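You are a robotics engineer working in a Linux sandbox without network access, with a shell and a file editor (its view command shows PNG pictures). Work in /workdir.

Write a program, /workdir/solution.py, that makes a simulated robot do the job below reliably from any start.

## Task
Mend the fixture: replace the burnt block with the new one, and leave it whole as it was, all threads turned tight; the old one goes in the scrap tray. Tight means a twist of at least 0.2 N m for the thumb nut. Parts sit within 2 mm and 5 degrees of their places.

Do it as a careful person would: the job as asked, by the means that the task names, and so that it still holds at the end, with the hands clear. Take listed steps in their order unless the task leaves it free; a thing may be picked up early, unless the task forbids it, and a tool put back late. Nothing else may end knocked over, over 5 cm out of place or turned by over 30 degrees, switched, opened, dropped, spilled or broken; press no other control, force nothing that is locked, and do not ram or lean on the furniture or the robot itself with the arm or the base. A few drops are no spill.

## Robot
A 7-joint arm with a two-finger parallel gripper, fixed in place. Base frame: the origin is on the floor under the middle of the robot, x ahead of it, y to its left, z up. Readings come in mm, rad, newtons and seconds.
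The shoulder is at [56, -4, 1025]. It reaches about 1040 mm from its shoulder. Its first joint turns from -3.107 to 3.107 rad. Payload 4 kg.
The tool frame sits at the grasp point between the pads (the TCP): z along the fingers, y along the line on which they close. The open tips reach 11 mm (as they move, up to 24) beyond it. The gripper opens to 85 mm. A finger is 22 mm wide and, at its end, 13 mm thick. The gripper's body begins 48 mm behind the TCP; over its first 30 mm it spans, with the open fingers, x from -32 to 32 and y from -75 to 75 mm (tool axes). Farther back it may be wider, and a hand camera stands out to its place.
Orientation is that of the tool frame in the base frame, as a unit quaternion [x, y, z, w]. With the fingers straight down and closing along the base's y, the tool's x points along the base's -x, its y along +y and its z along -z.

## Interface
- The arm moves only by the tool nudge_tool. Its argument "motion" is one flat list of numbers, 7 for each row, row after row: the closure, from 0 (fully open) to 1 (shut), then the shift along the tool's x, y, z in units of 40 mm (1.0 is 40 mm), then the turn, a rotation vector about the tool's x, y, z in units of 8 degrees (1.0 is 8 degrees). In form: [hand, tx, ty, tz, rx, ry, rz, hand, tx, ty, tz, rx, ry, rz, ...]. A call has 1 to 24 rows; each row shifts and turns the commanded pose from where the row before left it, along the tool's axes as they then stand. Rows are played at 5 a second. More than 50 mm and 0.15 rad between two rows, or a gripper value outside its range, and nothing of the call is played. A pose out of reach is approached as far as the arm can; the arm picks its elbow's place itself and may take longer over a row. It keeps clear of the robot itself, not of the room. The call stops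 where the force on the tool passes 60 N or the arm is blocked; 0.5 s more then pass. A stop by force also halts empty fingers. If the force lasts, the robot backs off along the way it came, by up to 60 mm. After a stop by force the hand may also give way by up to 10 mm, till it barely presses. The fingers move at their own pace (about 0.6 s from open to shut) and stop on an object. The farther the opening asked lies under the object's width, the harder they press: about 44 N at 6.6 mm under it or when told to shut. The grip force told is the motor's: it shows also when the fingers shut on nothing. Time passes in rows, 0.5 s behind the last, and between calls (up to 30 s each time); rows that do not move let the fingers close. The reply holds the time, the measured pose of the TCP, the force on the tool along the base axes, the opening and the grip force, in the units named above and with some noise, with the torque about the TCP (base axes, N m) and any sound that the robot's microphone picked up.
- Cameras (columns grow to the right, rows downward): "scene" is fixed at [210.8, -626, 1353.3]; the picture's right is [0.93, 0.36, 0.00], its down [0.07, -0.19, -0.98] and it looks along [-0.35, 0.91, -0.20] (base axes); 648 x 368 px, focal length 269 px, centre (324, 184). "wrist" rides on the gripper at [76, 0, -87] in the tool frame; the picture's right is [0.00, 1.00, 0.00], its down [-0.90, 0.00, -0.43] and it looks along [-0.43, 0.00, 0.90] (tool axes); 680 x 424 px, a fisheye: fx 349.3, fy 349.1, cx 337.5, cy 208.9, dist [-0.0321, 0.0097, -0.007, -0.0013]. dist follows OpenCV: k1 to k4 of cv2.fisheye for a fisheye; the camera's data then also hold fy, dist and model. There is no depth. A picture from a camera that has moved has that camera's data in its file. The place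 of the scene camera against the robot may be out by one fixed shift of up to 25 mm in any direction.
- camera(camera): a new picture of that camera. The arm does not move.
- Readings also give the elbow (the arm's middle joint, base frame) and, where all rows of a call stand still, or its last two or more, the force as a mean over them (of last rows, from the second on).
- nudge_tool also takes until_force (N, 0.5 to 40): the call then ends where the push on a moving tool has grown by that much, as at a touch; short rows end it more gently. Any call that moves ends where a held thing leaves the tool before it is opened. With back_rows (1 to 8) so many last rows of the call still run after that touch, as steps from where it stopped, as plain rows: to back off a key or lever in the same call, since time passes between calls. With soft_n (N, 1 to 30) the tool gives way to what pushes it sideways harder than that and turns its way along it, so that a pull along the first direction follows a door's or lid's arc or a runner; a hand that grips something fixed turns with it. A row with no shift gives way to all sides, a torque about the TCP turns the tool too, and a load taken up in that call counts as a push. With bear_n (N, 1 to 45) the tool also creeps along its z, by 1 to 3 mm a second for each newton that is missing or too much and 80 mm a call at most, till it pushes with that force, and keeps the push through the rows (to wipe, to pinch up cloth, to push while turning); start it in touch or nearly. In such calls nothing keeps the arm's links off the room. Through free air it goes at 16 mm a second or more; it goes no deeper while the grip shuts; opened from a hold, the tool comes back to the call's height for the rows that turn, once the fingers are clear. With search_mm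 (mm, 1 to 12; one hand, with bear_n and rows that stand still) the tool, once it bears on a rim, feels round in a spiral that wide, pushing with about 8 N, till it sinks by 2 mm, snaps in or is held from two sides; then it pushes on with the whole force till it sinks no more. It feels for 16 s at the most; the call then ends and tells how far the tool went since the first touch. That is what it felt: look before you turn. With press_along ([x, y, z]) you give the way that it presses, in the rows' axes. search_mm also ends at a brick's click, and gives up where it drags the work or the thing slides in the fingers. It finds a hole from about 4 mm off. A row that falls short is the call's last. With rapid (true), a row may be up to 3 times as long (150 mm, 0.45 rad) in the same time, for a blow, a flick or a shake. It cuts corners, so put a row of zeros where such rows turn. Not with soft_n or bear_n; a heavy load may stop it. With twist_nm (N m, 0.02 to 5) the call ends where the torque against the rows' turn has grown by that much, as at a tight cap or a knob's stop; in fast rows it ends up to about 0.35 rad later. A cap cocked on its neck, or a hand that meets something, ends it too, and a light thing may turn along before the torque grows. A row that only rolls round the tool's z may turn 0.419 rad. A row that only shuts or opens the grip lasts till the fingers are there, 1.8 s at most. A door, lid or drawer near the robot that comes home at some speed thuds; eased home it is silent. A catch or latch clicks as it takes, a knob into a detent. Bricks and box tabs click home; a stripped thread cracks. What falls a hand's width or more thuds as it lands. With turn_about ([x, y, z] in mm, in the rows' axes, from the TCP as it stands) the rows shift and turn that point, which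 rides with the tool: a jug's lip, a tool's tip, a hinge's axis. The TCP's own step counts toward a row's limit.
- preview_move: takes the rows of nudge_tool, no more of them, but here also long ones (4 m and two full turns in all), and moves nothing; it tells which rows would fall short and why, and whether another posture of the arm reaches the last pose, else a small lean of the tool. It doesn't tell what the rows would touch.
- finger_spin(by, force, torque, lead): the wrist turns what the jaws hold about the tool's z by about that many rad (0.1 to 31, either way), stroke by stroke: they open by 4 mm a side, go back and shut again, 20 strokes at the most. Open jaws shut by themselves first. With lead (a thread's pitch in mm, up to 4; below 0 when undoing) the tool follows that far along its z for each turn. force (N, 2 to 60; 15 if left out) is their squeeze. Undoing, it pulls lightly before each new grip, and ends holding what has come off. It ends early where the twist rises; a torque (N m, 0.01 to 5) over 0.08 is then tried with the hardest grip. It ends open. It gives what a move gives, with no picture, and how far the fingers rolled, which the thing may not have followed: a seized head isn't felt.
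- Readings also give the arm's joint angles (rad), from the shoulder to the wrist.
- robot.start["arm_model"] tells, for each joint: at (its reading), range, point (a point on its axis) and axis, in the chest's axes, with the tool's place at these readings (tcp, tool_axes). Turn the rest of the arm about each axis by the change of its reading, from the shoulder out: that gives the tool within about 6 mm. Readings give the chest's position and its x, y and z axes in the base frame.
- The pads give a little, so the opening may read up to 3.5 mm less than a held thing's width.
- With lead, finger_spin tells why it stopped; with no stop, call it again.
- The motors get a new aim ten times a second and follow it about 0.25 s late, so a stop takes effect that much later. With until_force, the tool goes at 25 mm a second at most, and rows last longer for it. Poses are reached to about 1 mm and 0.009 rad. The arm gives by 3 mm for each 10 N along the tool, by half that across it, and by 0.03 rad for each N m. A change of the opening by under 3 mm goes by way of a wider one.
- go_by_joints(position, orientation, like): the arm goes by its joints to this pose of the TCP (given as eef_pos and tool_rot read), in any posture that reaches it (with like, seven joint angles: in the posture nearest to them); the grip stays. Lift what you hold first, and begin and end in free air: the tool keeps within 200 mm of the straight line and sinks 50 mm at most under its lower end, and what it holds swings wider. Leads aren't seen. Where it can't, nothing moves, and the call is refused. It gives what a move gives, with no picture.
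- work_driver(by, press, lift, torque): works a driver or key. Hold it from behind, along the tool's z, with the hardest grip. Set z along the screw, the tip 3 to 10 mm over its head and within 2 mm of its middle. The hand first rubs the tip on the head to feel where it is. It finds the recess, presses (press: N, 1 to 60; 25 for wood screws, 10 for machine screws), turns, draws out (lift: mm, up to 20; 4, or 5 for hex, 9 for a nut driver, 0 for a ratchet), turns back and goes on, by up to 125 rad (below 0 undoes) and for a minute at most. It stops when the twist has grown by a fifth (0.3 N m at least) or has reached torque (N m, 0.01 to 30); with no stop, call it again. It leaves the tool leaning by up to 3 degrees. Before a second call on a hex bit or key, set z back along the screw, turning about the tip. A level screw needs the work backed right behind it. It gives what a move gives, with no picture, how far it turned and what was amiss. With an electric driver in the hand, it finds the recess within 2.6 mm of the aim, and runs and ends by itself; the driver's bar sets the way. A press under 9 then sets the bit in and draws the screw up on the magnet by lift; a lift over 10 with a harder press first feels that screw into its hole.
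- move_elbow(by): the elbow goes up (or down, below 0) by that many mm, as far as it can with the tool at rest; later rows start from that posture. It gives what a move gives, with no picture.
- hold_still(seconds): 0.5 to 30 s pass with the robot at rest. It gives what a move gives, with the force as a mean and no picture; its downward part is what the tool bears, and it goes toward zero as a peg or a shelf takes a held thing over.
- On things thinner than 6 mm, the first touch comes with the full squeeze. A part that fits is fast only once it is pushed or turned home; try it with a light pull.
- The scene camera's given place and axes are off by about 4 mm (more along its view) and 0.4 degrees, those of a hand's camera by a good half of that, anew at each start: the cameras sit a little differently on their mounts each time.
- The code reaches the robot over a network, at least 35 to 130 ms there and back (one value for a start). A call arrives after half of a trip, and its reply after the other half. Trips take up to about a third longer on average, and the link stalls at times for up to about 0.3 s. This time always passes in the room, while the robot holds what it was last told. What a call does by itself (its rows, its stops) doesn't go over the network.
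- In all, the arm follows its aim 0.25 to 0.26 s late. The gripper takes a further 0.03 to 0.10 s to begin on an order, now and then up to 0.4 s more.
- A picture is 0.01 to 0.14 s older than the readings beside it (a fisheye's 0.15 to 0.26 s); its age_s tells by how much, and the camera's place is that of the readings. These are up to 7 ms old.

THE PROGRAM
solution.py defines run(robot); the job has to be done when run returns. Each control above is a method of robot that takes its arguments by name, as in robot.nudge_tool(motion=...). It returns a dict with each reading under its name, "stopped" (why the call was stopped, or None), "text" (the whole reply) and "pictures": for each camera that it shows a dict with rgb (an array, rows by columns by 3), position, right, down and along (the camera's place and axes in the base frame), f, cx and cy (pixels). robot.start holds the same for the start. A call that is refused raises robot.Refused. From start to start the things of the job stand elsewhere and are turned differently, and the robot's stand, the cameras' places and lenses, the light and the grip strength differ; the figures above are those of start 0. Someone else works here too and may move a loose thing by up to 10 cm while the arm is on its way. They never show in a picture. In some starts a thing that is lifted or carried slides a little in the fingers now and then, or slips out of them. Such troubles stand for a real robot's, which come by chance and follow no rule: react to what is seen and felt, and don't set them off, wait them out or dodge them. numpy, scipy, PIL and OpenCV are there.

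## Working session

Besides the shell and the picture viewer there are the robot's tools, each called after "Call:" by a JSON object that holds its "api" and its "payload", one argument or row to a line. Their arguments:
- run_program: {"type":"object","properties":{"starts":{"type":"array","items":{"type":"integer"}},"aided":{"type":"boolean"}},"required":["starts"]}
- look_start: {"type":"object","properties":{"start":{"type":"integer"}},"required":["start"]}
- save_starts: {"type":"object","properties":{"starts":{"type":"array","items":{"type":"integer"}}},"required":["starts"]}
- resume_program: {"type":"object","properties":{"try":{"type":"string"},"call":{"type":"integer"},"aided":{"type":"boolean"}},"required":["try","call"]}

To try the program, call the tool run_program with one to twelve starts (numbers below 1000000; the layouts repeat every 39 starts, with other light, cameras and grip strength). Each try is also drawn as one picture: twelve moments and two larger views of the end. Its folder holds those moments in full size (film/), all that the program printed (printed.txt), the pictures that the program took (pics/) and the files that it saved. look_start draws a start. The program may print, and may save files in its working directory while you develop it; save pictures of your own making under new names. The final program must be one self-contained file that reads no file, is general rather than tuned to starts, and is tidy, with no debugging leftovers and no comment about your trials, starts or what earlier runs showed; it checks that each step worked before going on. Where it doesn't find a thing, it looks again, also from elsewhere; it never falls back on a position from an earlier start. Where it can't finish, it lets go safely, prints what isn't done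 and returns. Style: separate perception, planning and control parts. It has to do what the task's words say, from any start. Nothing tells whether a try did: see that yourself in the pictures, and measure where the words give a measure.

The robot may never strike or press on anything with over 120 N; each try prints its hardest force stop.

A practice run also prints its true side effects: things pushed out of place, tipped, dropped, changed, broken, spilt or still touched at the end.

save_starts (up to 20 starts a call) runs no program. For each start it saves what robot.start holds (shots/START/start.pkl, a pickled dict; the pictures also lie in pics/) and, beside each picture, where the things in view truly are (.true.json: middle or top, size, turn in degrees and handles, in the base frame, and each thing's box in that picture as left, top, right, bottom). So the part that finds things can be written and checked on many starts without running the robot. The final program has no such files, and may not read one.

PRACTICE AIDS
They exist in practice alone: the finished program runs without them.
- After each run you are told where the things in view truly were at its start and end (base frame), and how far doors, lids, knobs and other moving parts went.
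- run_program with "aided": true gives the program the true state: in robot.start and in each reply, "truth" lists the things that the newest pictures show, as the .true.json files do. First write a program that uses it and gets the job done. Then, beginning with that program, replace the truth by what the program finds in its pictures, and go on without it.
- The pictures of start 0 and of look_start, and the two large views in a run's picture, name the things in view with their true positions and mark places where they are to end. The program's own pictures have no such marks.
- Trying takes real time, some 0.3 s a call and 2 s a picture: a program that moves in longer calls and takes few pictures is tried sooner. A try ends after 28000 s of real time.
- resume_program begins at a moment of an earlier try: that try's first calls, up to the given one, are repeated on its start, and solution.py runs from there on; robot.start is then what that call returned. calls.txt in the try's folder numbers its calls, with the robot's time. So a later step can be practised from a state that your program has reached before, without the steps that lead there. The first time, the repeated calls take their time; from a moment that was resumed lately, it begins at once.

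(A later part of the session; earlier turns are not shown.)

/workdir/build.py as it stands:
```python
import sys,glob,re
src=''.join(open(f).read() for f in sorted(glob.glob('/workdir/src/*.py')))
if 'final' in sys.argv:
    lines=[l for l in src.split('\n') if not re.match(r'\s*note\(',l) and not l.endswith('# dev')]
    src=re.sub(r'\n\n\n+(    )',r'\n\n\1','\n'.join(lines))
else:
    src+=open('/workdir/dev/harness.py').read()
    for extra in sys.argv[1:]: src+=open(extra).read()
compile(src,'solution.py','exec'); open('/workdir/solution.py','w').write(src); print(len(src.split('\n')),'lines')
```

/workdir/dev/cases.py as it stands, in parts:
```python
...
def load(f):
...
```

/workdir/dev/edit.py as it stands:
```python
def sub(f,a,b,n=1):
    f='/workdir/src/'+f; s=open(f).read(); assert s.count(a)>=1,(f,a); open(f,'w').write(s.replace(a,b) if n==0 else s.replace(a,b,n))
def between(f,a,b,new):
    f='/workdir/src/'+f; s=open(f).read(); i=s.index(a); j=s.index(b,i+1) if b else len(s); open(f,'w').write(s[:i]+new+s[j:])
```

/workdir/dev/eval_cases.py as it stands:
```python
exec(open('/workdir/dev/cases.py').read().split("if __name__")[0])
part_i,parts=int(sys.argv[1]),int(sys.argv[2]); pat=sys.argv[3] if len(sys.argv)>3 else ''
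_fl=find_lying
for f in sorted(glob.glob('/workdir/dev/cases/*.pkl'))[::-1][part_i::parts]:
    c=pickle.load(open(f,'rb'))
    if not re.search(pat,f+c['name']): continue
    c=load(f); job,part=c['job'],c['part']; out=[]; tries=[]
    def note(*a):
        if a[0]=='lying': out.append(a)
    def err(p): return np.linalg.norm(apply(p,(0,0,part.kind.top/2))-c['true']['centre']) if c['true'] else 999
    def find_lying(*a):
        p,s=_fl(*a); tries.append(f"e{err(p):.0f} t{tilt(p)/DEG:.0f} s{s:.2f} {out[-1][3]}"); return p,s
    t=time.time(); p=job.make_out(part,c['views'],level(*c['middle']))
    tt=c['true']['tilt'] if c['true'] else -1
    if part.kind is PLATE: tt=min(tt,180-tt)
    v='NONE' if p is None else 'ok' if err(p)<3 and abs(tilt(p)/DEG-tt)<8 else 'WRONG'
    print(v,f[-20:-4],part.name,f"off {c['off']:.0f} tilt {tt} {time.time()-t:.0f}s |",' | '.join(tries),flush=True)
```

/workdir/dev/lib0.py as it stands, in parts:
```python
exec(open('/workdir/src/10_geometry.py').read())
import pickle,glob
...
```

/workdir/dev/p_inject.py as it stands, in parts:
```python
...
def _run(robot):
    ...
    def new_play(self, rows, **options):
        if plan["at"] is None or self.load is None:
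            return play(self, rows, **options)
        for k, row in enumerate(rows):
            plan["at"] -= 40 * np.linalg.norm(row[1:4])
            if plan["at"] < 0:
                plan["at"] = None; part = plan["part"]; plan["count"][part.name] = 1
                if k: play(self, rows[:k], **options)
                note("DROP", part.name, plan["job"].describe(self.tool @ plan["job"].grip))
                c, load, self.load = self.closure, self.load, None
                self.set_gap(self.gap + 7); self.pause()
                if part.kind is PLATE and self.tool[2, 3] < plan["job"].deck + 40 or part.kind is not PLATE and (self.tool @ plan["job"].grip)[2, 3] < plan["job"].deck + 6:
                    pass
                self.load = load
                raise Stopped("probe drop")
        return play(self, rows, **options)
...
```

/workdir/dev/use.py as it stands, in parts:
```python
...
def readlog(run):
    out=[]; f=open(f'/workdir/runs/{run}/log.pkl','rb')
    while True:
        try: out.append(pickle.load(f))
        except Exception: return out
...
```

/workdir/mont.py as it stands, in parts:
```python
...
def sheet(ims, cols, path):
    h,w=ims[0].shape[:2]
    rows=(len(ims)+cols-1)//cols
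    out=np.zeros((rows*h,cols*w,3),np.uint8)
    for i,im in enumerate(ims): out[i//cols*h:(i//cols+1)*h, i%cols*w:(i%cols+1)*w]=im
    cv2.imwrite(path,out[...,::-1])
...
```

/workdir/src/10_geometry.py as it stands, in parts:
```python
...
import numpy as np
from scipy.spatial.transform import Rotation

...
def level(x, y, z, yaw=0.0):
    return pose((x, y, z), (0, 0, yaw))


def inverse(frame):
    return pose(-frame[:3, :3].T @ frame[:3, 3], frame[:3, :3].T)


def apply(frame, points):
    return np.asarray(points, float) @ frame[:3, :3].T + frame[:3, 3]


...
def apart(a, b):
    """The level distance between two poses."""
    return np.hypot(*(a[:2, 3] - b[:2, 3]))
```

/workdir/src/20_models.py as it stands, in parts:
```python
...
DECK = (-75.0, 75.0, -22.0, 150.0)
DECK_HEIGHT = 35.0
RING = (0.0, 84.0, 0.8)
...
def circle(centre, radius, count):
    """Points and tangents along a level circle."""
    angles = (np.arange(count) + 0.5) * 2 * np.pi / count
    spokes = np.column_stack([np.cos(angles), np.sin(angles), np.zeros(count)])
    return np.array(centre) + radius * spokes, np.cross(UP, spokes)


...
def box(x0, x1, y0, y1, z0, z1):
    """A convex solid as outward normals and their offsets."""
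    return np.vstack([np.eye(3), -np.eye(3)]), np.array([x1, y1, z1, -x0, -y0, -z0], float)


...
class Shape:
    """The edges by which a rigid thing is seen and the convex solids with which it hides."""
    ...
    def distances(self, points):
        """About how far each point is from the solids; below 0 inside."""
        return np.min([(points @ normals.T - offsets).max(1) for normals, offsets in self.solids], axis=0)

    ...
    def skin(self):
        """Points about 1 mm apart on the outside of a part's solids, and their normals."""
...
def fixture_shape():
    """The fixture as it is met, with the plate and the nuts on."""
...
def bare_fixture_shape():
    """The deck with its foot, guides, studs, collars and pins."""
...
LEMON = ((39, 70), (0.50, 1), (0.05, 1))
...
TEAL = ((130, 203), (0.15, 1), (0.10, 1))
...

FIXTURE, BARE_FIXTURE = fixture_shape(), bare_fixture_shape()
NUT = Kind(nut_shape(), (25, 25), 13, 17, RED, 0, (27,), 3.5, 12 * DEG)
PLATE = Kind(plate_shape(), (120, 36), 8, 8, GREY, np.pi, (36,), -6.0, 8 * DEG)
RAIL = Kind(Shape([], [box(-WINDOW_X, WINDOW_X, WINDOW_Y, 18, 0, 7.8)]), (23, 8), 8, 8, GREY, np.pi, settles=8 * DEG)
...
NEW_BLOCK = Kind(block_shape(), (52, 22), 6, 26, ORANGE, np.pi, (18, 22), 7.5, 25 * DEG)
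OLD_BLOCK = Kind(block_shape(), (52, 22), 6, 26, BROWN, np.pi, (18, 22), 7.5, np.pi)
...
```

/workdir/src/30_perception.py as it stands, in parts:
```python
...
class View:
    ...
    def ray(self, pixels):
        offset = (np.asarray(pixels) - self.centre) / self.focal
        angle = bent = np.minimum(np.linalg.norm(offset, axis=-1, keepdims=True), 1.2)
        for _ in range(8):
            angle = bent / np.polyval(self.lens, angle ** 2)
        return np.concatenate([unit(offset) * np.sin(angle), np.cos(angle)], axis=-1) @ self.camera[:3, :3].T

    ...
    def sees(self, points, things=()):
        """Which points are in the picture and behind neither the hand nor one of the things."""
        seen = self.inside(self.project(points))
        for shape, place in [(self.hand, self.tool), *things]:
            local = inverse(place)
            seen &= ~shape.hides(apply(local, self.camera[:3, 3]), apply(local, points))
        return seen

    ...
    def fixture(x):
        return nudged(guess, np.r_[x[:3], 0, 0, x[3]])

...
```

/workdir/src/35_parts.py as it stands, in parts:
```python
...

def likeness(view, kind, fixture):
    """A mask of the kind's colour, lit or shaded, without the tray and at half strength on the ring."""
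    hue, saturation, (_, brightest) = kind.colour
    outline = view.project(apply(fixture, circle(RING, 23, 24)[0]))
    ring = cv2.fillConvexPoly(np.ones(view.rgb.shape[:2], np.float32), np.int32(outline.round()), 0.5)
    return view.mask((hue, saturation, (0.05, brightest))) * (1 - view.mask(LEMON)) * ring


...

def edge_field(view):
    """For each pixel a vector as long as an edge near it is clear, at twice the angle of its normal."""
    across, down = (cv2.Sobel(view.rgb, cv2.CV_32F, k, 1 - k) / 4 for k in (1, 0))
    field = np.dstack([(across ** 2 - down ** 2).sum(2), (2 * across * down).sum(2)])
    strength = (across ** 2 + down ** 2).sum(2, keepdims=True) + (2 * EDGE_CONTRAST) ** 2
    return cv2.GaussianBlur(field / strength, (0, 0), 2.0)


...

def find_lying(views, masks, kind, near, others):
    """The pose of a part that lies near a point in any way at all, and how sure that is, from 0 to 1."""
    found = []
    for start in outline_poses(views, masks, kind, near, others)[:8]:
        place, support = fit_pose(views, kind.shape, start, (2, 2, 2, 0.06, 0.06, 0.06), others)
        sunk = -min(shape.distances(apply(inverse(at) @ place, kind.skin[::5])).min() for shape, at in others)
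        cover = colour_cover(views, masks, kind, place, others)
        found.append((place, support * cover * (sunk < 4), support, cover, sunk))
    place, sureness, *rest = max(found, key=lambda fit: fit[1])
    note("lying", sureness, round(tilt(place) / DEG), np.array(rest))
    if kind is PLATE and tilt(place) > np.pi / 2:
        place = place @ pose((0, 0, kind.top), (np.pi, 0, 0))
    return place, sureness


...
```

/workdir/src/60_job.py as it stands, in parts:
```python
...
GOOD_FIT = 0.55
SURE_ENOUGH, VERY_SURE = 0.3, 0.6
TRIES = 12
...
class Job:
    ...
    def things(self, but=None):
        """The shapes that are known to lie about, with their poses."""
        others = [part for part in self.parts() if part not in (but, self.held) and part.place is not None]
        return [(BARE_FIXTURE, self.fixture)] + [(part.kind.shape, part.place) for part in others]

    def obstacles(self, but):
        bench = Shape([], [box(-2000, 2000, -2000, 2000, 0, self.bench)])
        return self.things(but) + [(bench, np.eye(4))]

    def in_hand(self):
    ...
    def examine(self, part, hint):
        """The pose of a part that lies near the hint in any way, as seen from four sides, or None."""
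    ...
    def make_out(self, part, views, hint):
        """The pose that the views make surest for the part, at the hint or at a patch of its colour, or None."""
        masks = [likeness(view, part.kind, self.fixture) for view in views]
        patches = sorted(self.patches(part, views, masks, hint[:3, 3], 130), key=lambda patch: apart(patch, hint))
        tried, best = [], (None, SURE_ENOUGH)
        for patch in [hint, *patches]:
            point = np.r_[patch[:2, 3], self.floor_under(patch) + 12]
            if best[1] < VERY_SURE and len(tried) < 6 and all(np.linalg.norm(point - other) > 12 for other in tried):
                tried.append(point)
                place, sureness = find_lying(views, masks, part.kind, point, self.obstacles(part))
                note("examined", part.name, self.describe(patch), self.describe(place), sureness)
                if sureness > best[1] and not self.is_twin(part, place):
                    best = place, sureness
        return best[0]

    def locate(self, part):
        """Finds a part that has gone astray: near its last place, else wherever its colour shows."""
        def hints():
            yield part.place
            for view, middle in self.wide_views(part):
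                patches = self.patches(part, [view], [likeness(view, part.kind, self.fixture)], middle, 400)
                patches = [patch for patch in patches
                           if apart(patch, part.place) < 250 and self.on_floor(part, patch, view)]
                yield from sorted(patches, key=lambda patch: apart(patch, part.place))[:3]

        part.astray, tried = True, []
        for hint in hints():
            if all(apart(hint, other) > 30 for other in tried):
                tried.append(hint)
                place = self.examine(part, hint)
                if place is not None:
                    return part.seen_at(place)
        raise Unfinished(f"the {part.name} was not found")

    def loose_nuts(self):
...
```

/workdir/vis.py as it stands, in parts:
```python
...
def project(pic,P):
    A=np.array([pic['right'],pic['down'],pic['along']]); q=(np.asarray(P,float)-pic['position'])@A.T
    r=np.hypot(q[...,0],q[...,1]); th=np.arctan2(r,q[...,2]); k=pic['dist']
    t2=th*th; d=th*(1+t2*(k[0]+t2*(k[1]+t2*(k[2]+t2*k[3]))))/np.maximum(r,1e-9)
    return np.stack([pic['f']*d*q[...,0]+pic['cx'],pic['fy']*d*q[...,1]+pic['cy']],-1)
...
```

```bash
cd /workdir && python3 - <<'E'
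import sys; sys.path.insert(0,'dev')
from edit import *
sub('10_geometry.py','from scipy.spatial.transform import Rotation','from scipy.spatial import ConvexHull\nfrom scipy.spatial.transform import Rotation')
between('35_parts.py','def likeness','def edge_field','''def ground_points(view, height):
    """Where the ray of every fourth pixel meets a level plane, as rows by columns by 3."""
    rows, columns = view.rgb.shape[:2]
    rays, eye = view.ray(np.dstack(np.meshgrid(np.arange(2, columns, 4), np.arange(2, rows, 4)))), view.camera[:3, 3]
    return eye + rays * (height - eye[2]) / np.minimum(rays[..., 2:], -0.1)


def beyond_bench(view, bench):
    """A mask of what is seen outside the outline of the bench's mat."""
    points = ground_points(view, bench)[..., :2]
    mat = cv2.erode(view.mask(TEAL), np.ones((7, 7)))[2::4, 2::4] > 0
    if mat.sum() < 200:
        return np.zeros(view.rgb.shape[:2], bool)
    sides = ConvexHull(points[mat]).equations
    return cv2.resize((points @ sides[:, :2].T + sides[:, 2]).max(2), view.rgb.shape[1::-1]) > 5


def likeness(view, kind, fixture):
    """A mask of the kind's colour, lit or shaded; a half where it may be the ring or the floor, or is too dark."""
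    hue, saturation, (_, brightest) = kind.colour
    mask = view.mask((hue, saturation, (0, brightest))) * (1 - view.mask(LEMON))
    outline = view.project(apply(fixture, circle(RING, 23, 24)[0]))
    on_ring = cv2.fillConvexPoly(np.zeros(mask.shape, np.uint8), np.int32(outline.round()), 1) > 0
    mask[on_ring | beyond_bench(view, fixture[2, 3] - DECK_HEIGHT)] *= 0.5
    return np.where(view.hsv[..., 2] < 0.09, 0.5, mask).astype(np.float32)


def evidence(view, mask, height, others):
    """A picture that is 1 on the mask, -1 off it and 0 where that height is hidden."""
    points = ground_points(view, height)
    seen = view.sees(points.reshape(-1, 3), others).reshape(points.shape[:2])
    return cv2.GaussianBlur((2 * mask - 1) * cv2.resize(seen.astype(np.float32), mask.shape[::-1]), (0, 0), 1.5)


''')
sub('35_parts.py','def find_lying(views, masks, kind, near, others):','def find_lying(views, masks, kind, near, others, ground):')
sub('35_parts.py','kind.skin[::5])).min() for shape, at in others)','kind.skin[::5])).min() for shape, at in ground)')
sub('60_job.py','''    def obstacles(self, but):
        bench = Shape([], [box(-2000, 2000, -2000, 2000, 0, self.bench)])
        return self.things(but) + [(bench, np.eye(4))]
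''','''    def obstacles(self, but):
        return self.things(but) + [(BENCH, level(0, 0, self.bench))]
''')
sub('35_parts.py','def find_lying(views, masks, kind, near, others, ground):','def find_lying(views, masks, kind, near, others, fixture):')
sub('35_parts.py','-min(shape.distances(apply(inverse(at) @ place, kind.skin[::5])).min() for shape, at in ground)','-GROUND.distances(apply(inverse(fixture) @ place, kind.skin)).min()')
sub('60_job.py','''        return self.things(but) + [(BENCH, level(0, 0, self.bench))]''','''        return self.things(but) + [(GROUND, self.fixture)]''')
sub('60_job.py','point, self.obstacles(part))','point, self.things(part), self.fixture)')
sub('20_models.py','''FIXTURE, BARE_FIXTURE = fixture_shape(), bare_fixture_shape()
''','''FIXTURE, BARE_FIXTURE = fixture_shape(), bare_fixture_shape()
GROUND = Shape([], [box(*DECK, -DECK_HEIGHT, 0), box(-2000, 2000, -2000, 2000, -500, -DECK_HEIGHT)])
''')
E
cat > /tmp/v.py <<'E'
exec(open('/workdir/dev/cases.py').read().split("if __name__")[0])
ims=[]
for n in ('025_start83_0178','025_start75_0234','025_start55_0297','019_start71_0072'):
    c=load(f'/workdir/dev/cases/{n}.pkl')
    for v in c['views']:
        m=likeness(v,c['part'].kind,c['F'])
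        ims.append(cv2.resize(np.vstack([v.rgb[...,::-1],np.dstack([m*255]*3)]).astype(np.uint8),None,fx=0.5,fy=0.5,interpolation=cv2.INTER_AREA))
sheet(ims,4)
E
python3 /tmp/v.py
```

```text
(no output)
```

View /tmp/a.png

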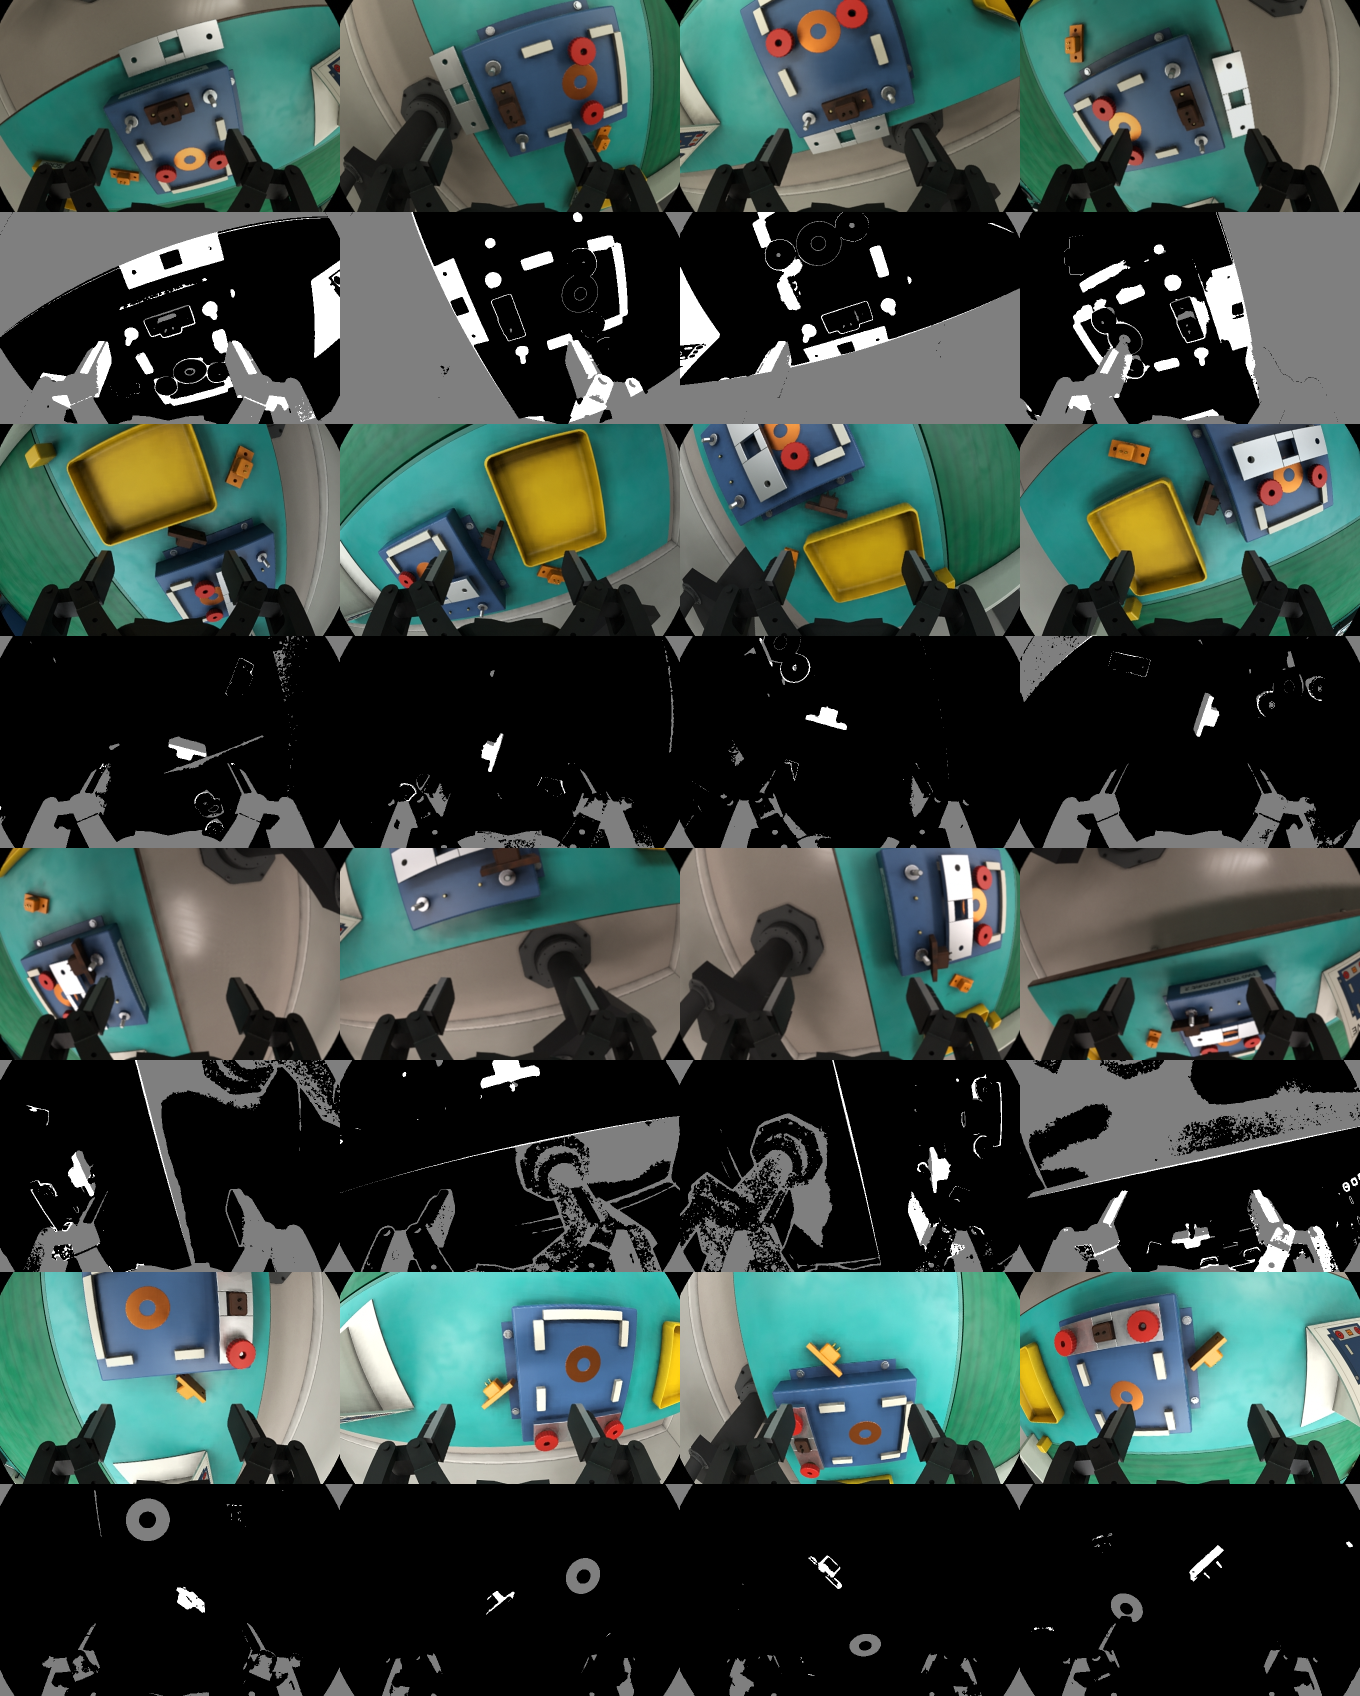

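```bash
cd /workdir && python3 - <<'E'
import sys; sys.path.insert(0,'dev')
from edit import *
sub('35_parts.py','''    mask = view.mask((hue, saturation, (0, brightest))) * (1 - view.mask(LEMON))
''','''    lemon = view.mask(LEMON)
    tray = lemon * cv2.dilate(cv2.erode(lemon, np.ones((41, 41))), np.ones((141, 141)))
    mask = view.mask((hue, saturation, (0, brightest))) * (1 - tray)
''')
E
export OMP_NUM_THREADS=1 OPENBLAS_NUM_THREADS=1; (timeout 570 python3 dev/eval_cases.py 0 2 '025_|019_' > /tmp/e0.txt 2>&1 & timeout 570 python3 dev/eval_cases.py 1 2 '025_|019_' > /tmp/e1.txt 2>&1; wait); cat > dev/show_eval.py <<'E'
import re,collections
n=collections.defaultdict(list)
for l in sorted(open('/tmp/e0.txt').readlines()+open('/tmp/e1.txt').readlines()):
    m=re.match(r'(\w+) (\S+) (.*?) off (\d+)',l)
    if not m: print(l); continue
    tr=[(int(a),float(b)) for a,b in re.findall(r'e(\d+) t\d+ s([\d.]+)',l)]
    good=max([s for e,s in tr if e<=3],default=0); bad=max([s for e,s in tr if 5<e<999],default=0)
    n[m[3],m[1],int(m[4])>130].append(good)
    if (m[1]!='ok' and int(m[4])<=130) or (m[1]=='ok' and good<0.45) or bad>0.22 or m[1]=='WRONG': print(l.strip()[:300])
for k in sorted(n): print(k,len(n[k]),min(n[k]))
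E
python3 dev/show_eval.py
```

```text
NONE 025_start57_0145 right thumb nut off 45 tilt 180 4s | e9 t55 s0.00 [0.39 0.35 6.66]
WRONG 025_start48_0237 clamp plate off 999 tilt -1 4s | e999 t0 s0.75 [ 0.87  0.86 -7.32]
WRONG 025_start48_0274 burnt block off 999 tilt -1 4s | e999 t0 s0.60 [ 0.9   0.67 -0.06]
WRONG 025_start48_0327 new block off 999 tilt -1 4s | e999 t1 s0.71 [ 0.91  0.78 -0.03]
WRONG 025_start55_0297 burnt block off 107 tilt 74 9s | e101 t84 s0.00 [ 0.33  0.24 33.01] | e3 t66 s0.35 [ 0.51  0.68 -1.  ]
ok 019_start47_0133 new block off 40 tilt 99 16s | e1 t98 s0.52 [ 0.77  0.69 -0.02] | e1 t98 s0.53 [0.77 0.68 0.01] | e10 t98 s0.30 [0.51 0.59 0.04] | e1 t98 s0.53 [ 0.77  0.68 -0.03]
ok 019_start71_0101 new block off 12 tilt 102 14s | e1 t102 s0.58 [ 0.83  0.7  -0.23] | e1 t102 s0.58 [ 0.83  0.7  -0.28] | e6 t106 s0.39 [0.54 0.72 0.64]
ok 025_start47_0236 burnt block off 9 tilt 75 8s | e1 t76 s0.37 [0.56 0.67 0.24] | e1 t76 s0.37 [0.56 0.66 0.24]
ok 025_start55_0250 burnt block off 21 tilt 74 9s | e1 t76 s0.34 [0.45 0.76 0.17] | e3 t63 s0.26 [ 0.37  0.71 -1.5 ]
ok 025_start57_0161 right thumb nut off 2 tilt 180 4s | e1 t180 s0.43 [ 0.82  0.53 -0.53]
ok 025_start75_0234 burnt block off 35 tilt 99 20s | e30 t98 s0.00 [ 0.45  0.09 10.69] | e31 t84 s0.00 [0.31 0.08 7.84] | e0 t99 s0.39 [0.72 0.54 0.01] | e2 t94 s0.00 [0.47 0.56 7.09]
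('burnt block', 'NONE', True) 2 0
('burnt block', 'WRONG', False) 1 0.35
('burnt block', 'WRONG', True) 1 0
('burnt block', 'ok', False) 5 0.34
('clamp plate', 'WRONG', True) 1 0
('clamp plate', 'ok', False) 12 0.72
('clamp plate', 'ok', True) 1 0.68
('left thumb nut', 'ok', False) 3 0.61
('new block', 'NONE', True) 7 0
('new block', 'WRONG', True) 1 0
('new block', 'ok', False) 43 0.49
('new block', 'ok', True) 1 0.63
('right thumb nut', 'NONE', False) 1 0
('right thumb nut', 'ok', False) 6 0.43
```

```bash
cd /workdir && python3 - <<'E'
import sys; sys.path.insert(0,'dev')
from edit import *
sub('60_job.py','''                place = self.examine(part, hint)
                if place is not None:
''','''                place = self.examine(part, hint)
                if place is not None and apart(place, hint) > 50:
                    place = self.examine(part, place)
                if place is not None:
''')
sub('60_job.py','SURE_ENOUGH, VERY_SURE = 0.3, 0.6','SURE_ENOUGH, VERY_SURE = 0.25, 0.6')
E
export OMP_NUM_THREADS=1 OPENBLAS_NUM_THREADS=1; (timeout 575 python3 dev/eval_cases.py 0 2 '020_|021_' > /tmp/e0.txt 2>&1 & timeout 575 python3 dev/eval_cases.py 1 2 '020_|021_' > /tmp/e1.txt 2>&1; wait); python3 dev/show_eval.py; cat /tmp/e?.txt | wc -l
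```

```text
WRONG 021_start47_0255 clamp plate off 265 tilt 90 24s | e295 t50 s0.04 [  0.13   0.28 -13.1 ] | e344 t30 s0.26 [0.27 0.96 3.91] | e329 t43 s0.25 [0.25 0.99 3.35] | e336 t40 s0.22 [0.22 0.98 3.55] | e323 t32 s0.00 [0.22 0.99 4.82] | e343 t30 s0.27 [0.27 0.97 3.97]
WRONG 021_start47_0344 clamp plate off 268 tilt 90 24s | e291 t53 s0.03 [ 0.12  0.28 -3.23] | e330 t30 s0.00 [0.3  0.99 5.32] | e349 t30 s0.00 [0.28 0.98 4.92] | e349 t30 s0.00 [0.3  0.98 4.86] | e350 t30 s0.00 [0.29 0.97 4.82] | e335 t40 s0.35 [0.35 0.99 3.63]
WRONG 021_start47_0380 clamp plate off 209 tilt 90 19s | e208 t75 s0.25 [0.4  0.62 3.57] | e221 t75 s0.00 [ 0.4   0.61 16.96] | e245 t75 s0.23 [0.4  0.58 2.7 ] | e177 t75 s0.28 [0.44 0.64 1.9 ] | e163 t75 s0.27 [0.43 0.63 1.92]
('clamp plate', 'NONE', True) 8 0
('clamp plate', 'WRONG', True) 3 0
('clamp plate', 'ok', False) 133 0.63
144
```

```bash
cd /workdir && python3 - <<'E'
import sys; sys.path.insert(0,'dev')
from edit import *
sub('60_job.py','SURE_ENOUGH, VERY_SURE = 0.25, 0.6','SURE_ENOUGH, VERY_SURE = {PLATE: 0.5, NEW_BLOCK: 0.35, NUT: 0.3, OLD_BLOCK: 0.25}, 0.6')
sub('60_job.py','(None, SURE_ENOUGH)','(None, SURE_ENOUGH[part.kind])')
s=open('dev/p_inject.py').read()
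i=s.index('                if part.kind is PLATE and self.tool'); j=s.index('                self.load = load')
open('dev/p_inject.py','w').write(s[:i]+s[j:])
E
python3 build.py dev/p_inject.py
```

```text
1741 lines
```

Call:
{"api": "run_program", "payload": {
  "starts": [48,55,57,71,75,83,59,69],
  "aided": true
}}

```text
start 48: the program ran to its end; ended at 1034 s after 582 calls; force stops 0; side effects: none; picture: runs/026_start48/film.png
truly, at the start (base frame, mm): new block middle [382.0, 349.0, 763.0], turned -154.0 degrees; clamp plate middle [278.0, 462.0, 795.0], turned -45.0 degrees; thumb nut middle [245.0, 494.0, 807.0], turned -45.0 degrees; thumb nut middle [310.0, 429.0, 807.0], turned -45.0 degrees; burnt block middle [278.0, 462.0, 798.0], turned -45.0 degrees; scrap tray top [514.0, 322.0, 754.0], turned -34.0 degrees; scrap tray middle [514.0, 322.0, 765.0], turned -34.0 degrees
truly, at the end (base frame, mm): new block middle [278.0, 462.0, 798.0], turned 135.0 degrees; clamp plate middle [278.0, 462.0, 795.0], turned -45.0 degrees; thumb nut middle [245.0, 494.0, 807.0], turned 39.0 degrees; thumb nut middle [310.0, 429.0, 807.0], turned 173.0 degrees; burnt block middle [511.0, 321.0, 764.0], turned -83.0 degrees; scrap tray top [514.0, 322.0, 754.0], turned -34.0 degrees; scrap tray middle [514.0, 322.0, 765.0], turned -34.0 degrees; leaflet middle [85.0, 775.0, 883.0], turned -32.0 degrees
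The fixture is mended.

start 55: the program ran to its end; ended at 938 s after 526 calls; force stops 0; side effects: none; picture: runs/026_start55/film.png
truly, at the start (base frame, mm): new block middle [373.0, 497.0, 763.0], turned 13.0 degrees; clamp plate middle [207.0, 532.0, 795.0], turned -45.0 degrees; thumb nut middle [175.0, 565.0, 807.0], turned -45.0 degrees; thumb nut middle [240.0, 500.0, 807.0], turned -45.0 degrees; burnt block middle [207.0, 532.0, 798.0], turned -45.0 degrees; scrap tray top [481.0, 400.0, 754.0], turned -42.0 degrees; scrap tray middle [481.0, 400.0, 765.0], turned -42.0 degrees
truly, at the end (base frame, mm): new block middle [207.0, 532.0, 798.0], turned -45.0 degrees; clamp plate middle [207.0, 532.0, 795.0], turned -45.0 degrees; thumb nut middle [175.0, 565.0, 807.0], turned 172.0 degrees; thumb nut middle [240.0, 500.0, 807.0], turned 172.0 degrees; burnt block middle [492.0, 409.0, 764.0], turned -45.0 degrees; scrap tray top [481.0, 400.0, 754.0], turned -42.0 degrees; scrap tray middle [481.0, 400.0, 765.0], turned -42.0 degrees
The fixture is mended.

start 57: the program ran to its end; ended at 850 s after 540 calls; force stops 0; side effects: none; picture: runs/026_start57/film.png
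truly, at the start (base frame, mm): new block middle [302.0, 305.0, 763.0], turned 156.0 degrees; clamp plate middle [207.0, 462.0, 795.0], turned -45.0 degrees; thumb nut middle [175.0, 494.0, 807.0], turned -45.0 degrees; thumb nut middle [240.0, 429.0, 807.0], turned -45.0 degrees; burnt block middle [207.0, 462.0, 798.0], turned -45.0 degrees; scrap tray top [411.0, 375.0, 754.0], turned -102.0 degrees; scrap tray middle [411.0, 375.0, 765.0], turned -102.0 degrees
truly, at the end (base frame, mm): new block middle [207.0, 462.0, 798.0], turned 136.0 degrees; clamp plate middle [207.0, 462.0, 795.0], turned -45.0 degrees; thumb nut middle [175.0, 494.0, 807.0], turned 169.0 degrees; thumb nut middle [240.0, 429.0, 807.0], turned 161.0 degrees; burnt block middle [409.0, 376.0, 767.0], turned -70.0 degrees; scrap tray top [411.0, 375.0, 754.0], turned -102.0 degrees; scrap tray middle [411.0, 375.0, 765.0], turned -102.0 degrees
The fixture is mended.

start 71: the program ran to its end; ended at 1228 s after 739 calls; force stops 0; side effects: none; picture: runs/026_start71/film.png
truly, at the start (base frame, mm): new block middle [105.0, 768.0, 763.0], turned -94.0 degrees; clamp plate middle [136.0, 603.0, 795.0], turned -45.0 degrees; thumb nut middle [104.0, 636.0, 807.0], turned -45.0 degrees; thumb nut middle [169.0, 571.0, 807.0], turned -45.0 degrees; burnt block middle [136.0, 603.0, 798.0], turned -45.0 degrees; scrap tray top [342.0, 490.0, 754.0], turned -42.0 degrees; scrap tray middle [342.0, 490.0, 765.0], turned -42.0 degrees
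truly, at the end (base frame, mm): new block middle [137.0, 603.0, 798.0], turned -45.0 degrees; clamp plate middle [137.0, 603.0, 795.0], turned -45.0 degrees; thumb nut middle [104.0, 636.0, 807.0], turned 178.0 degrees; thumb nut middle [169.0, 571.0, 807.0], turned -61.0 degrees; burnt block middle [354.0, 494.0, 764.0], turned -75.0 degrees; scrap tray top [342.0, 490.0, 754.0], turned -42.0 degrees; scrap tray middle [342.0, 490.0, 765.0], turned -42.0 degrees
The fixture is mended.

start 75: the program ran to its end; ended at 928 s after 534 calls; force stops 0; side effects: none; picture: runs/026_start75/film.png
truly, at the start (base frame, mm): new block middle [248.0, 480.0, 763.0], turned 94.0 degrees; clamp plate middle [136.0, 603.0, 795.0], turned -45.0 degrees; thumb nut middle [104.0, 636.0, 807.0], turned -45.0 degrees; thumb nut middle [169.0, 571.0, 807.0], turned -45.0 degrees; burnt block middle [136.0, 603.0, 798.0], turned -45.0 degrees; scrap tray top [354.0, 545.0, 754.0], turned -48.0 degrees; scrap tray middle [354.0, 545.0, 765.0], turned -48.0 degrees
truly, at the end (base frame, mm): new block middle [137.0, 603.0, 798.0], turned 135.0 degrees; clamp plate middle [137.0, 603.0, 795.0], turned -45.0 degrees; thumb nut middle [104.0, 636.0, 807.0], turned 165.0 degrees; thumb nut middle [169.0, 571.0, 807.0], turned 179.0 degrees; burnt block middle [358.0, 540.0, 764.0], turned -136.0 degrees; scrap tray top [354.0, 545.0, 754.0], turned -47.0 degrees; scrap tray middle [354.0, 545.0, 765.0], turned -47.0 degrees
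The fixture is mended.

start 83: the program ran to its end; ended at 1037 s after 584 calls; force stops 0; side effects: none; picture: runs/026_start83/film.png
truly, at the start (base frame, mm): new block middle [448.0, 596.0, 763.0], turned -71.0 degrees; clamp plate middle [278.0, 603.0, 795.0], turned -45.0 degrees; thumb nut middle [245.0, 636.0, 807.0], turned -45.0 degrees; thumb nut middle [310.0, 571.0, 807.0], turned -45.0 degrees; burnt block middle [278.0, 603.0, 798.0], turned -45.0 degrees; scrap tray top [568.0, 490.0, 754.0], turned -61.0 degrees
truly, at the end (base frame, mm): new block middle [278.0, 603.0, 798.0], turned -45.0 degrees; clamp plate middle [278.0, 603.0, 795.0], turned 135.0 degrees; thumb nut middle [245.0, 636.0, 807.0], turned 174.0 degrees; thumb nut middle [310.0, 571.0, 807.0], turned 172.0 degrees; burnt block middle [568.0, 492.0, 767.0], turned -60.0 degrees; scrap tray top [568.0, 490.0, 754.0], turned -61.0 degrees; scrap tray middle [568.0, 490.0, 765.0], turned -61.0 degrees
The fixture is mended.

start 59: the program ran to its end; ended at 943 s after 559 calls; force stops 0; side effects: none; picture: runs/026_start59/film.png
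truly, at the start (base frame, mm): new block middle [387.0, 590.0, 763.0], turned 138.0 degrees; clamp plate middle [243.0, 639.0, 795.0], turned -45.0 degrees; thumb nut middle [210.0, 671.0, 807.0], turned -45.0 degrees; thumb nut middle [275.0, 606.0, 807.0], turned -45.0 degrees; burnt block middle [243.0, 639.0, 798.0], turned -45.0 degrees; scrap tray top [498.0, 495.0, 754.0], turned 44.0 degrees
truly, at the end (base frame, mm): new block middle [242.0, 639.0, 798.0], turned 135.0 degrees; clamp plate middle [242.0, 639.0, 795.0], turned -45.0 degrees; thumb nut middle [210.0, 671.0, 807.0], turned 180.0 degrees; thumb nut middle [275.0, 606.0, 807.0], turned 170.0 degrees; burnt block middle [499.0, 497.0, 767.0], turned -71.0 degrees; scrap tray top [498.0, 495.0, 754.0], turned 44.0 degrees; scrap tray middle [498.0, 495.0, 765.0], turned 44.0 degrees; leaflet middle [35.0, 961.0, 883.0], turned -37.0 degrees
The fixture is mended.

start 69: the program ran to its end; ended at 786 s after 449 calls; force stops 0; side effects: none; picture: runs/026_start69/film.png
truly, at the start (base frame, mm): new block middle [318.0, 508.0, 763.0], turned -122.0 degrees; clamp plate middle [207.0, 603.0, 795.0], turned -45.0 degrees; thumb nut middle [175.0, 636.0, 807.0], turned -45.0 degrees; thumb nut middle [240.0, 571.0, 807.0], turned -45.0 degrees; burnt block middle [207.0, 603.0, 798.0], turned -45.0 degrees; scrap tray top [507.0, 434.0, 754.0], turned -41.0 degrees; scrap tray middle [507.0, 434.0, 765.0], turned -41.0 degrees
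truly, at the end (base frame, mm): new block middle [207.0, 603.0, 798.0], turned -45.0 degrees; clamp plate middle [207.0, 603.0, 795.0], turned -45.0 degrees; thumb nut middle [175.0, 636.0, 807.0], turned 178.0 degrees; thumb nut middle [240.0, 571.0, 807.0], turned 177.0 degrees; burnt block middle [507.0, 434.0, 767.0], turned -77.0 degrees; scrap tray top [507.0, 434.0, 754.0], turned -41.0 degrees; scrap tray middle [507.0, 434.0, 765.0], turned -41.0 degrees
The fixture is mended.
```

```bash
cd /workdir; cp -r src dev/src_026; for d in runs/026_*; do echo "== $d"; grep "DROP\|MISHAP\|pinch \|examined\|NO ROOM\|STOPPED\|final" $d/notes.txt | grep -v "probe drop\|it sank" | sed 's/ t: .*//; s/\(examined [a-z ]*\) ([^)]*)/\1/; s/ ends -\?0)/)/g' | cut -c1-120; done; cat > dev/truth_end.py <<'E'
exec(open('/workdir/dev/use.py').read())
for run in sorted(glob.glob(f'/workdir/runs/{sys.argv[1]}_*')):
    try: L=readlog(run.split('/')[-1])
    except Exception: continue
    t=next((r['truth'] for n,k,r in L[::-1] if r.get('truth')),None)
    print(run[-9:],[(x['name'][:5],x['tilt']) for x in t or [] if 'tilt' in x])
E
python3 dev/truth_end.py 026
```

```text
== runs/026_start48
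[156] DROP clamp plate (0.1,24.5,38.9 yaw -0.1 tilt 0.3)
[175] examined clamp plate (0.6,20.3,14.8 yaw -0.3 tilt 23.9) 0.84
[175] pinch (7.8,43.7,33.5 yaw -10.7 tilt 146.3 ends -22) 11.80 -6.53
[190] MISHAP the clamp plate had to be laid out first
[207] examined clamp plate (0.5,49.8,7.6 yaw 179.8 tilt 0.3) 0.75
[217] DROP burnt block (110.6,17.2,48.7 yaw -11.1 tilt 0.4)
[238] examined burnt block (122.6,29.9,-22.7 yaw -27.1 tilt 98.1) 0.44
[238] examined burnt block (122.6,29.9,-22.7 yaw -27.1 tilt 98.1) 0.44
[238] examined burnt block (122.6,29.9,-22.7 yaw -27.1 tilt 98.1) 0.44
[238] pinch (113.5,12.0,-3.7 yaw 62.9 tilt 179.9) 30.04 -6.68
[256] MISHAP the burnt block had to be laid out first
[272] DROP new block (153.6,-6.4,-23.0 yaw 67.9 tilt 0.1)
[290] examined new block (153.5,-6.4,-34.5 yaw -113.5 tilt 1.2) 0.76
[353] DROP left thumb nut (-40.9,46.0,38.3 yaw -90.1 tilt 0.2)
[373] examined left thumb nut (-15.7,34.0,28.7 yaw 104.3 tilt 113.6 ends 52) 0.04
[373] examined left thumb nut (0.9,50.2,17.4 yaw 42.3 tilt 178.6) 0.65
[373] pinch (-2.1,54.2,27.7 yaw 127.2 tilt 164.7 ends -15) 34.47 6.78
[393] MISHAP the left thumb nut had to be laid out first
[409] examined left thumb nut (-29.4,61.1,0.3 yaw 86.1 tilt 1.8 ends -2) 0.87
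[582] final clamp plate 1.00 (0.6,0.0,6.2 yaw -0.0 tilt 1.1 ends 1)
[582] final left thumb nut 0.90 (-45.6,-0.1,14.9 yaw 0.0 tilt 0.9 ends 1)
[582] final right thumb nut 0.92 (46.2,-0.0,14.1 yaw 0.0 tilt 1.1 ends 1)
== runs/026_start55
[151] DROP clamp plate (-0.4,33.7,39.8 yaw -0.2 tilt 0.0)
[169] examined clamp plate (-1.9,29.9,6.9 yaw 180.0 tilt 19.3) 0.76
[169] pinch (3.4,34.2,36.4 yaw 8.8 tilt 148.8 ends -24) 11.80 -6.58
[184] MISHAP the clamp plate had to be laid out first
[200] examined clamp plate (0.3,51.5,7.6 yaw -0.2 tilt 0.3) 0.81
[212] DROP burnt block (33.6,8.7,39.7 yaw -3.1 tilt 0.3)
[236] examined burnt block (46.5,10.0,11.0 yaw -168.6 tilt 76.4) 0.40
[236] examined burnt block (46.5,10.0,11.0 yaw 11.5 tilt 76.4) 0.40
[236] pinch (45.1,16.6,36.0 yaw 101.4 tilt 179.9) 60.04 -7.99
[251] MISHAP the burnt block had to be laid out first
[526] final clamp plate 0.96 (-0.3,-0.1,7.1 yaw -0.1 tilt 1.2 ends 1)
[526] final left thumb nut 0.83 (-45.9,0.0,13.6 yaw -0.0 tilt 0.2)
[526] final right thumb nut 0.79 (46.5,0.1,14.2 yaw 0.0 tilt 1.2 ends 1)
== runs/026_start57
[139] DROP right thumb nut (38.9,67.3,34.4 yaw -89.8 tilt 0.3)
[157] examined right thumb nut (39.7,68.2,0.1 yaw 168.5 tilt 1.1 ends -1) 0.88
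[185] DROP clamp plate (-0.4,-0.3,25.2 yaw 0.2 tilt 0.2)
[203] examined clamp plate (-0.2,-0.3,6.1 yaw -0.0 tilt 0.5) 0.85
[271] DROP new block (155.5,-38.5,35.2 yaw 161.5 tilt 0.2)
[290] examined new block (153.5,-37.7,-35.0 yaw -21.9 tilt 0.3) 0.76
[540] final clamp plate 0.96 (-0.8,-0.5,6.7 yaw 0.2 tilt 1.1 ends 1)
[540] final left thumb nut 0.90 (-46.1,-0.2,13.6 yaw 0.0 tilt 0.3)
[540] final right thumb nut 0.84 (46.4,-0.2,13.1 yaw 0.0 tilt 1.1 ends 1)
== runs/026_start59
[155] DROP clamp plate (0.0,-0.4,39.2 yaw 0.3 tilt 0.1)
[174] examined clamp plate (0.0,-0.2,6.4 yaw 179.9 tilt 0.2) 0.89
[241] DROP new block (58.0,30.7,35.9 yaw -178.6 tilt 0.4)
[260] examined new block (66.7,24.7,12.2 yaw -179.9 tilt 97.6) 0.67
[260] pinch (66.7,2.3,26.1 yaw 90.2 tilt 132.3 ends 48) 60.00 -6.70
[278] MISHAP the new block had to be laid out first
[295] examined new block (134.2,54.5,-34.9 yaw -58.0 tilt 0.3) 0.67
[559] final clamp plate 0.99 (-0.4,-0.1,6.8 yaw -0.3 tilt 1.0 ends 1)
[559] final left thumb nut 0.86 (-45.6,-0.0,14.6 yaw 0.0 tilt 0.1)
[559] final right thumb nut 0.85 (46.4,-0.0,14.0 yaw 0.0 tilt 1.2 ends 1)
== runs/026_start69
[229] DROP clamp plate (0.3,0.2,35.9 yaw 0.3 tilt 0.8 ends -1)
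[246] examined clamp plate (0.1,0.0,6.2 yaw -179.6 tilt 0.2) 0.85
[325] DROP right thumb nut (39.3,68.6,36.6 yaw -90.0 tilt 0.2)
[344] examined right thumb nut (36.4,69.9,0.1 yaw -91.6 tilt 0.9 ends 1) 0.79
[449] final clamp plate 0.97 (-0.1,-0.1,6.3 yaw 0.5 tilt 1.0 ends 1)
[449] final left thumb nut 0.84 (-45.9,0.1,13.7 yaw 0.0 tilt 0.2)
[449] final right thumb nut 0.73 (46.3,0.1,14.3 yaw 0.0 tilt 1.1 ends 1)
== runs/026_start71
[160] DROP clamp plate (-0.9,33.3,41.5 yaw -0.0 tilt 0.2)
[179] examined clamp plate (-2.5,30.3,6.6 yaw 180.0 tilt 20.2) 0.85
[179] pinch (-9.5,34.1,36.4 yaw 171.1 tilt 148.8 ends -23) 11.80 -6.61
[184] MISHAP the fingers met something beside the clamp plate
[201] examined clamp plate (-2.4,30.2,6.8 yaw -180.0 tilt 20.3) 0.84
[201] pinch (2.9,34.1,36.4 yaw 9.2 tilt 148.2 ends -23) 11.80 -6.56
[218] MISHAP the clamp plate had to be laid out first
[234] examined clamp plate (0.3,51.5,7.3 yaw 0.0 tilt 0.2) 0.87
[251] DROP burnt block (37.3,8.1,39.4 yaw -2.8 tilt 0.1)
[275] examined burnt block (36.3,9.5,10.7 yaw 175.5 tilt 76.7) 0.58
[275] examined burnt block (36.3,9.1,10.6 yaw -4.6 tilt 79.0) 0.52
[275] examined burnt block (36.3,9.5,10.8 yaw -4.5 tilt 76.8) 0.58
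[275] pinch (36.8,16.3,36.0 yaw 85.5 tilt 179.9) 60.00 -8.00
[292] MISHAP the burnt block had to be laid out first
[316] DROP new block (-138.7,96.6,36.1 yaw -176.5 tilt 7.8 ends -1)
[334] examined new block (-141.4,99.5,-34.9 yaw -175.2 tilt 0.4) 0.72
[489] DROP right thumb nut (39.6,45.2,37.2 yaw -90.0 tilt 0.2)
[508] examined right thumb nut (63.5,44.1,-4.3 yaw 30.6 tilt 95.5 ends -83) 0.00
[508] examined right thumb nut (-30.5,45.5,16.9 yaw 64.4 tilt 179.1) 0.70
[521] examined right thumb nut (-30.3,45.8,17.3 yaw 128.7 tilt 178.6 ends -1) 0.65
[521] pinch (-28.7,50.6,35.4 yaw 68.6 tilt 167.5 ends -13) 23.23 6.93
[539] MISHAP the right thumb nut had to be laid out first
[558] examined right thumb nut (26.4,79.9,13.1 yaw 124.2 tilt 88.9 ends 60) 0.63
[558] pinch (41.8,90.7,32.7 yaw 30.7 tilt 154.9 ends -25) 34.84 -7.07
[585] MISHAP the right thumb nut had to be laid out first
[603] examined right thumb nut (35.8,87.7,0.0 yaw 12.4 tilt 1.2) 0.85
[739] final clamp plate 0.95 (0.6,-0.2,5.6 yaw -0.4 tilt 0.8)
[739] final left thumb nut 0.94 (-46.0,-0.2,13.7 yaw 0.0 tilt 0.7 ends 1)
[739] final right thumb nut 0.88 (46.2,-0.2,13.4 yaw 0.0 tilt 1.2 ends 1)
== runs/026_start75
[155] DROP clamp plate (0.1,50.8,40.7 yaw -0.1 tilt 0.2)
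[172] examined clamp plate (-0.9,59.2,7.4 yaw 0.3 tilt 0.3) 0.82
[207] DROP burnt block (108.1,82.2,58.7 yaw -14.2 tilt 0.4)
[228] examined burnt block (132.3,83.0,-22.1 yaw -82.2 tilt 76.5 ends -36) 0.00
[228] examined burnt block (89.0,20.2,-21.1 yaw -73.7 tilt 102.0 ends -3) 0.40
[228] examined burnt block (86.3,20.3,-19.5 yaw 106.5 tilt 117.3 ends 3) 0.33
[242] examined burnt block (89.2,20.0,-21.6 yaw 106.3 tilt 101.6 ends 3) 0.43
[242] examined burnt block (89.4,18.6,-22.4 yaw -85.6 tilt 103.0 ends -44) 0.00
[242] examined burnt block (89.2,20.0,-21.6 yaw 106.3 tilt 101.6 ends 3) 0.43
[242] pinch (100.8,21.8,5.0 yaw 16.4 tilt 176.2 ends -2) 60.00 -7.51
[261] MISHAP the burnt block had to be laid out first
[277] DROP new block (165.5,-7.5,-22.6 yaw 138.6 tilt 0.1)
[295] examined new block (165.6,-7.8,-34.8 yaw -41.4 tilt 0.4) 0.75
[534] final clamp plate 0.96 (0.5,0.3,6.2 yaw -0.1 tilt 1.3 ends 1)
[534] final left thumb nut 0.91 (-45.9,-0.0,13.7 yaw 0.0 tilt 0.6 ends 1)
[534] final right thumb nut 0.93 (46.4,0.1,13.6 yaw 0.0 tilt 1.4 ends 1)
== runs/026_start83
[153] DROP clamp plate (0.0,-0.9,38.5 yaw 0.3 tilt 0.3)
[171] examined clamp plate (-1.3,-15.6,18.3 yaw -179.1 tilt 89.7) 0.64
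[171] pinch (-1.2,-19.7,53.8 yaw 0.9 tilt 180.0) 18.33 0.00
[191] MISHAP the clamp plate had to be laid out first
[207] examined clamp plate (-0.8,39.9,7.5 yaw -0.3 tilt 0.6) 0.82
[207] pinch (5.2,54.0,33.3 yaw 179.4 tilt 153.3 ends 27) 11.80 -6.77
[228] MISHAP the clamp plate had to be laid out first
[244] examined clamp plate (1.0,52.5,7.6 yaw 179.5 tilt 0.7) 0.78
[256] DROP burnt block (29.3,16.1,40.3 yaw -3.7 tilt 0.3)
[282] examined burnt block (32.5,13.5,3.7 yaw -171.5 tilt 18.3) 0.50
[282] examined burnt block (32.5,13.5,3.7 yaw -171.5 tilt 18.3) 0.50
[282] examined burnt block (32.5,13.6,3.7 yaw -171.5 tilt 18.2) 0.50
[282] pinch (32.0,15.7,38.8 yaw 98.5 tilt 179.7) 30.00 -7.99
[301] MISHAP the burnt block had to be laid out first
[320] DROP new block (126.8,115.6,35.4 yaw 153.8 tilt 0.0)
[339] examined new block (127.7,111.7,-34.8 yaw -19.9 tilt 0.2) 0.79
[584] final clamp plate 0.98 (-0.1,0.0,6.4 yaw -0.1 tilt 1.5 ends 1)
[584] final left thumb nut 0.87 (-45.7,-0.1,13.8 yaw 0.0 tilt 0.4)
[584] final right thumb nut 0.89 (46.5,-0.1,13.6 yaw 0.0 tilt 1.1 ends 1)
6_start48 [('new b', 0), ('clamp', 0), ('thumb', 0), ('thumb', 0), ('burnt', 99), ('scrap', 0), ('leafl', 0)]
6_start55 [('new b', 0), ('clamp', 0), ('thumb', 0), ('thumb', 0), ('burnt', 99), ('scrap', 0)]
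6_start57 [('new b', 0), ('clamp', 0), ('thumb', 0), ('thumb', 0), ('burnt', 0), ('scrap', 0)]
6_start59 [('new b', 0), ('clamp', 0), ('thumb', 0), ('thumb', 0), ('burnt', 0), ('scrap', 0), ('leafl', 0)]
6_start69 [('new b', 0), ('clamp', 0), ('thumb', 0), ('thumb', 0), ('burnt', 0), ('scrap', 0)]
6_start71 [('new b', 0), ('clamp', 0), ('thumb', 0), ('thumb', 0), ('burnt', 99), ('scrap', 0)]
6_start75 [('new b', 0), ('clamp', 0), ('thumb', 0), ('thumb', 0), ('burnt', 99), ('scrap', 0)]
6_start83 [('new b', 0), ('clamp', 0), ('thumb', 0), ('thumb', 0), ('burnt', 0), ('scrap', 0)]
```

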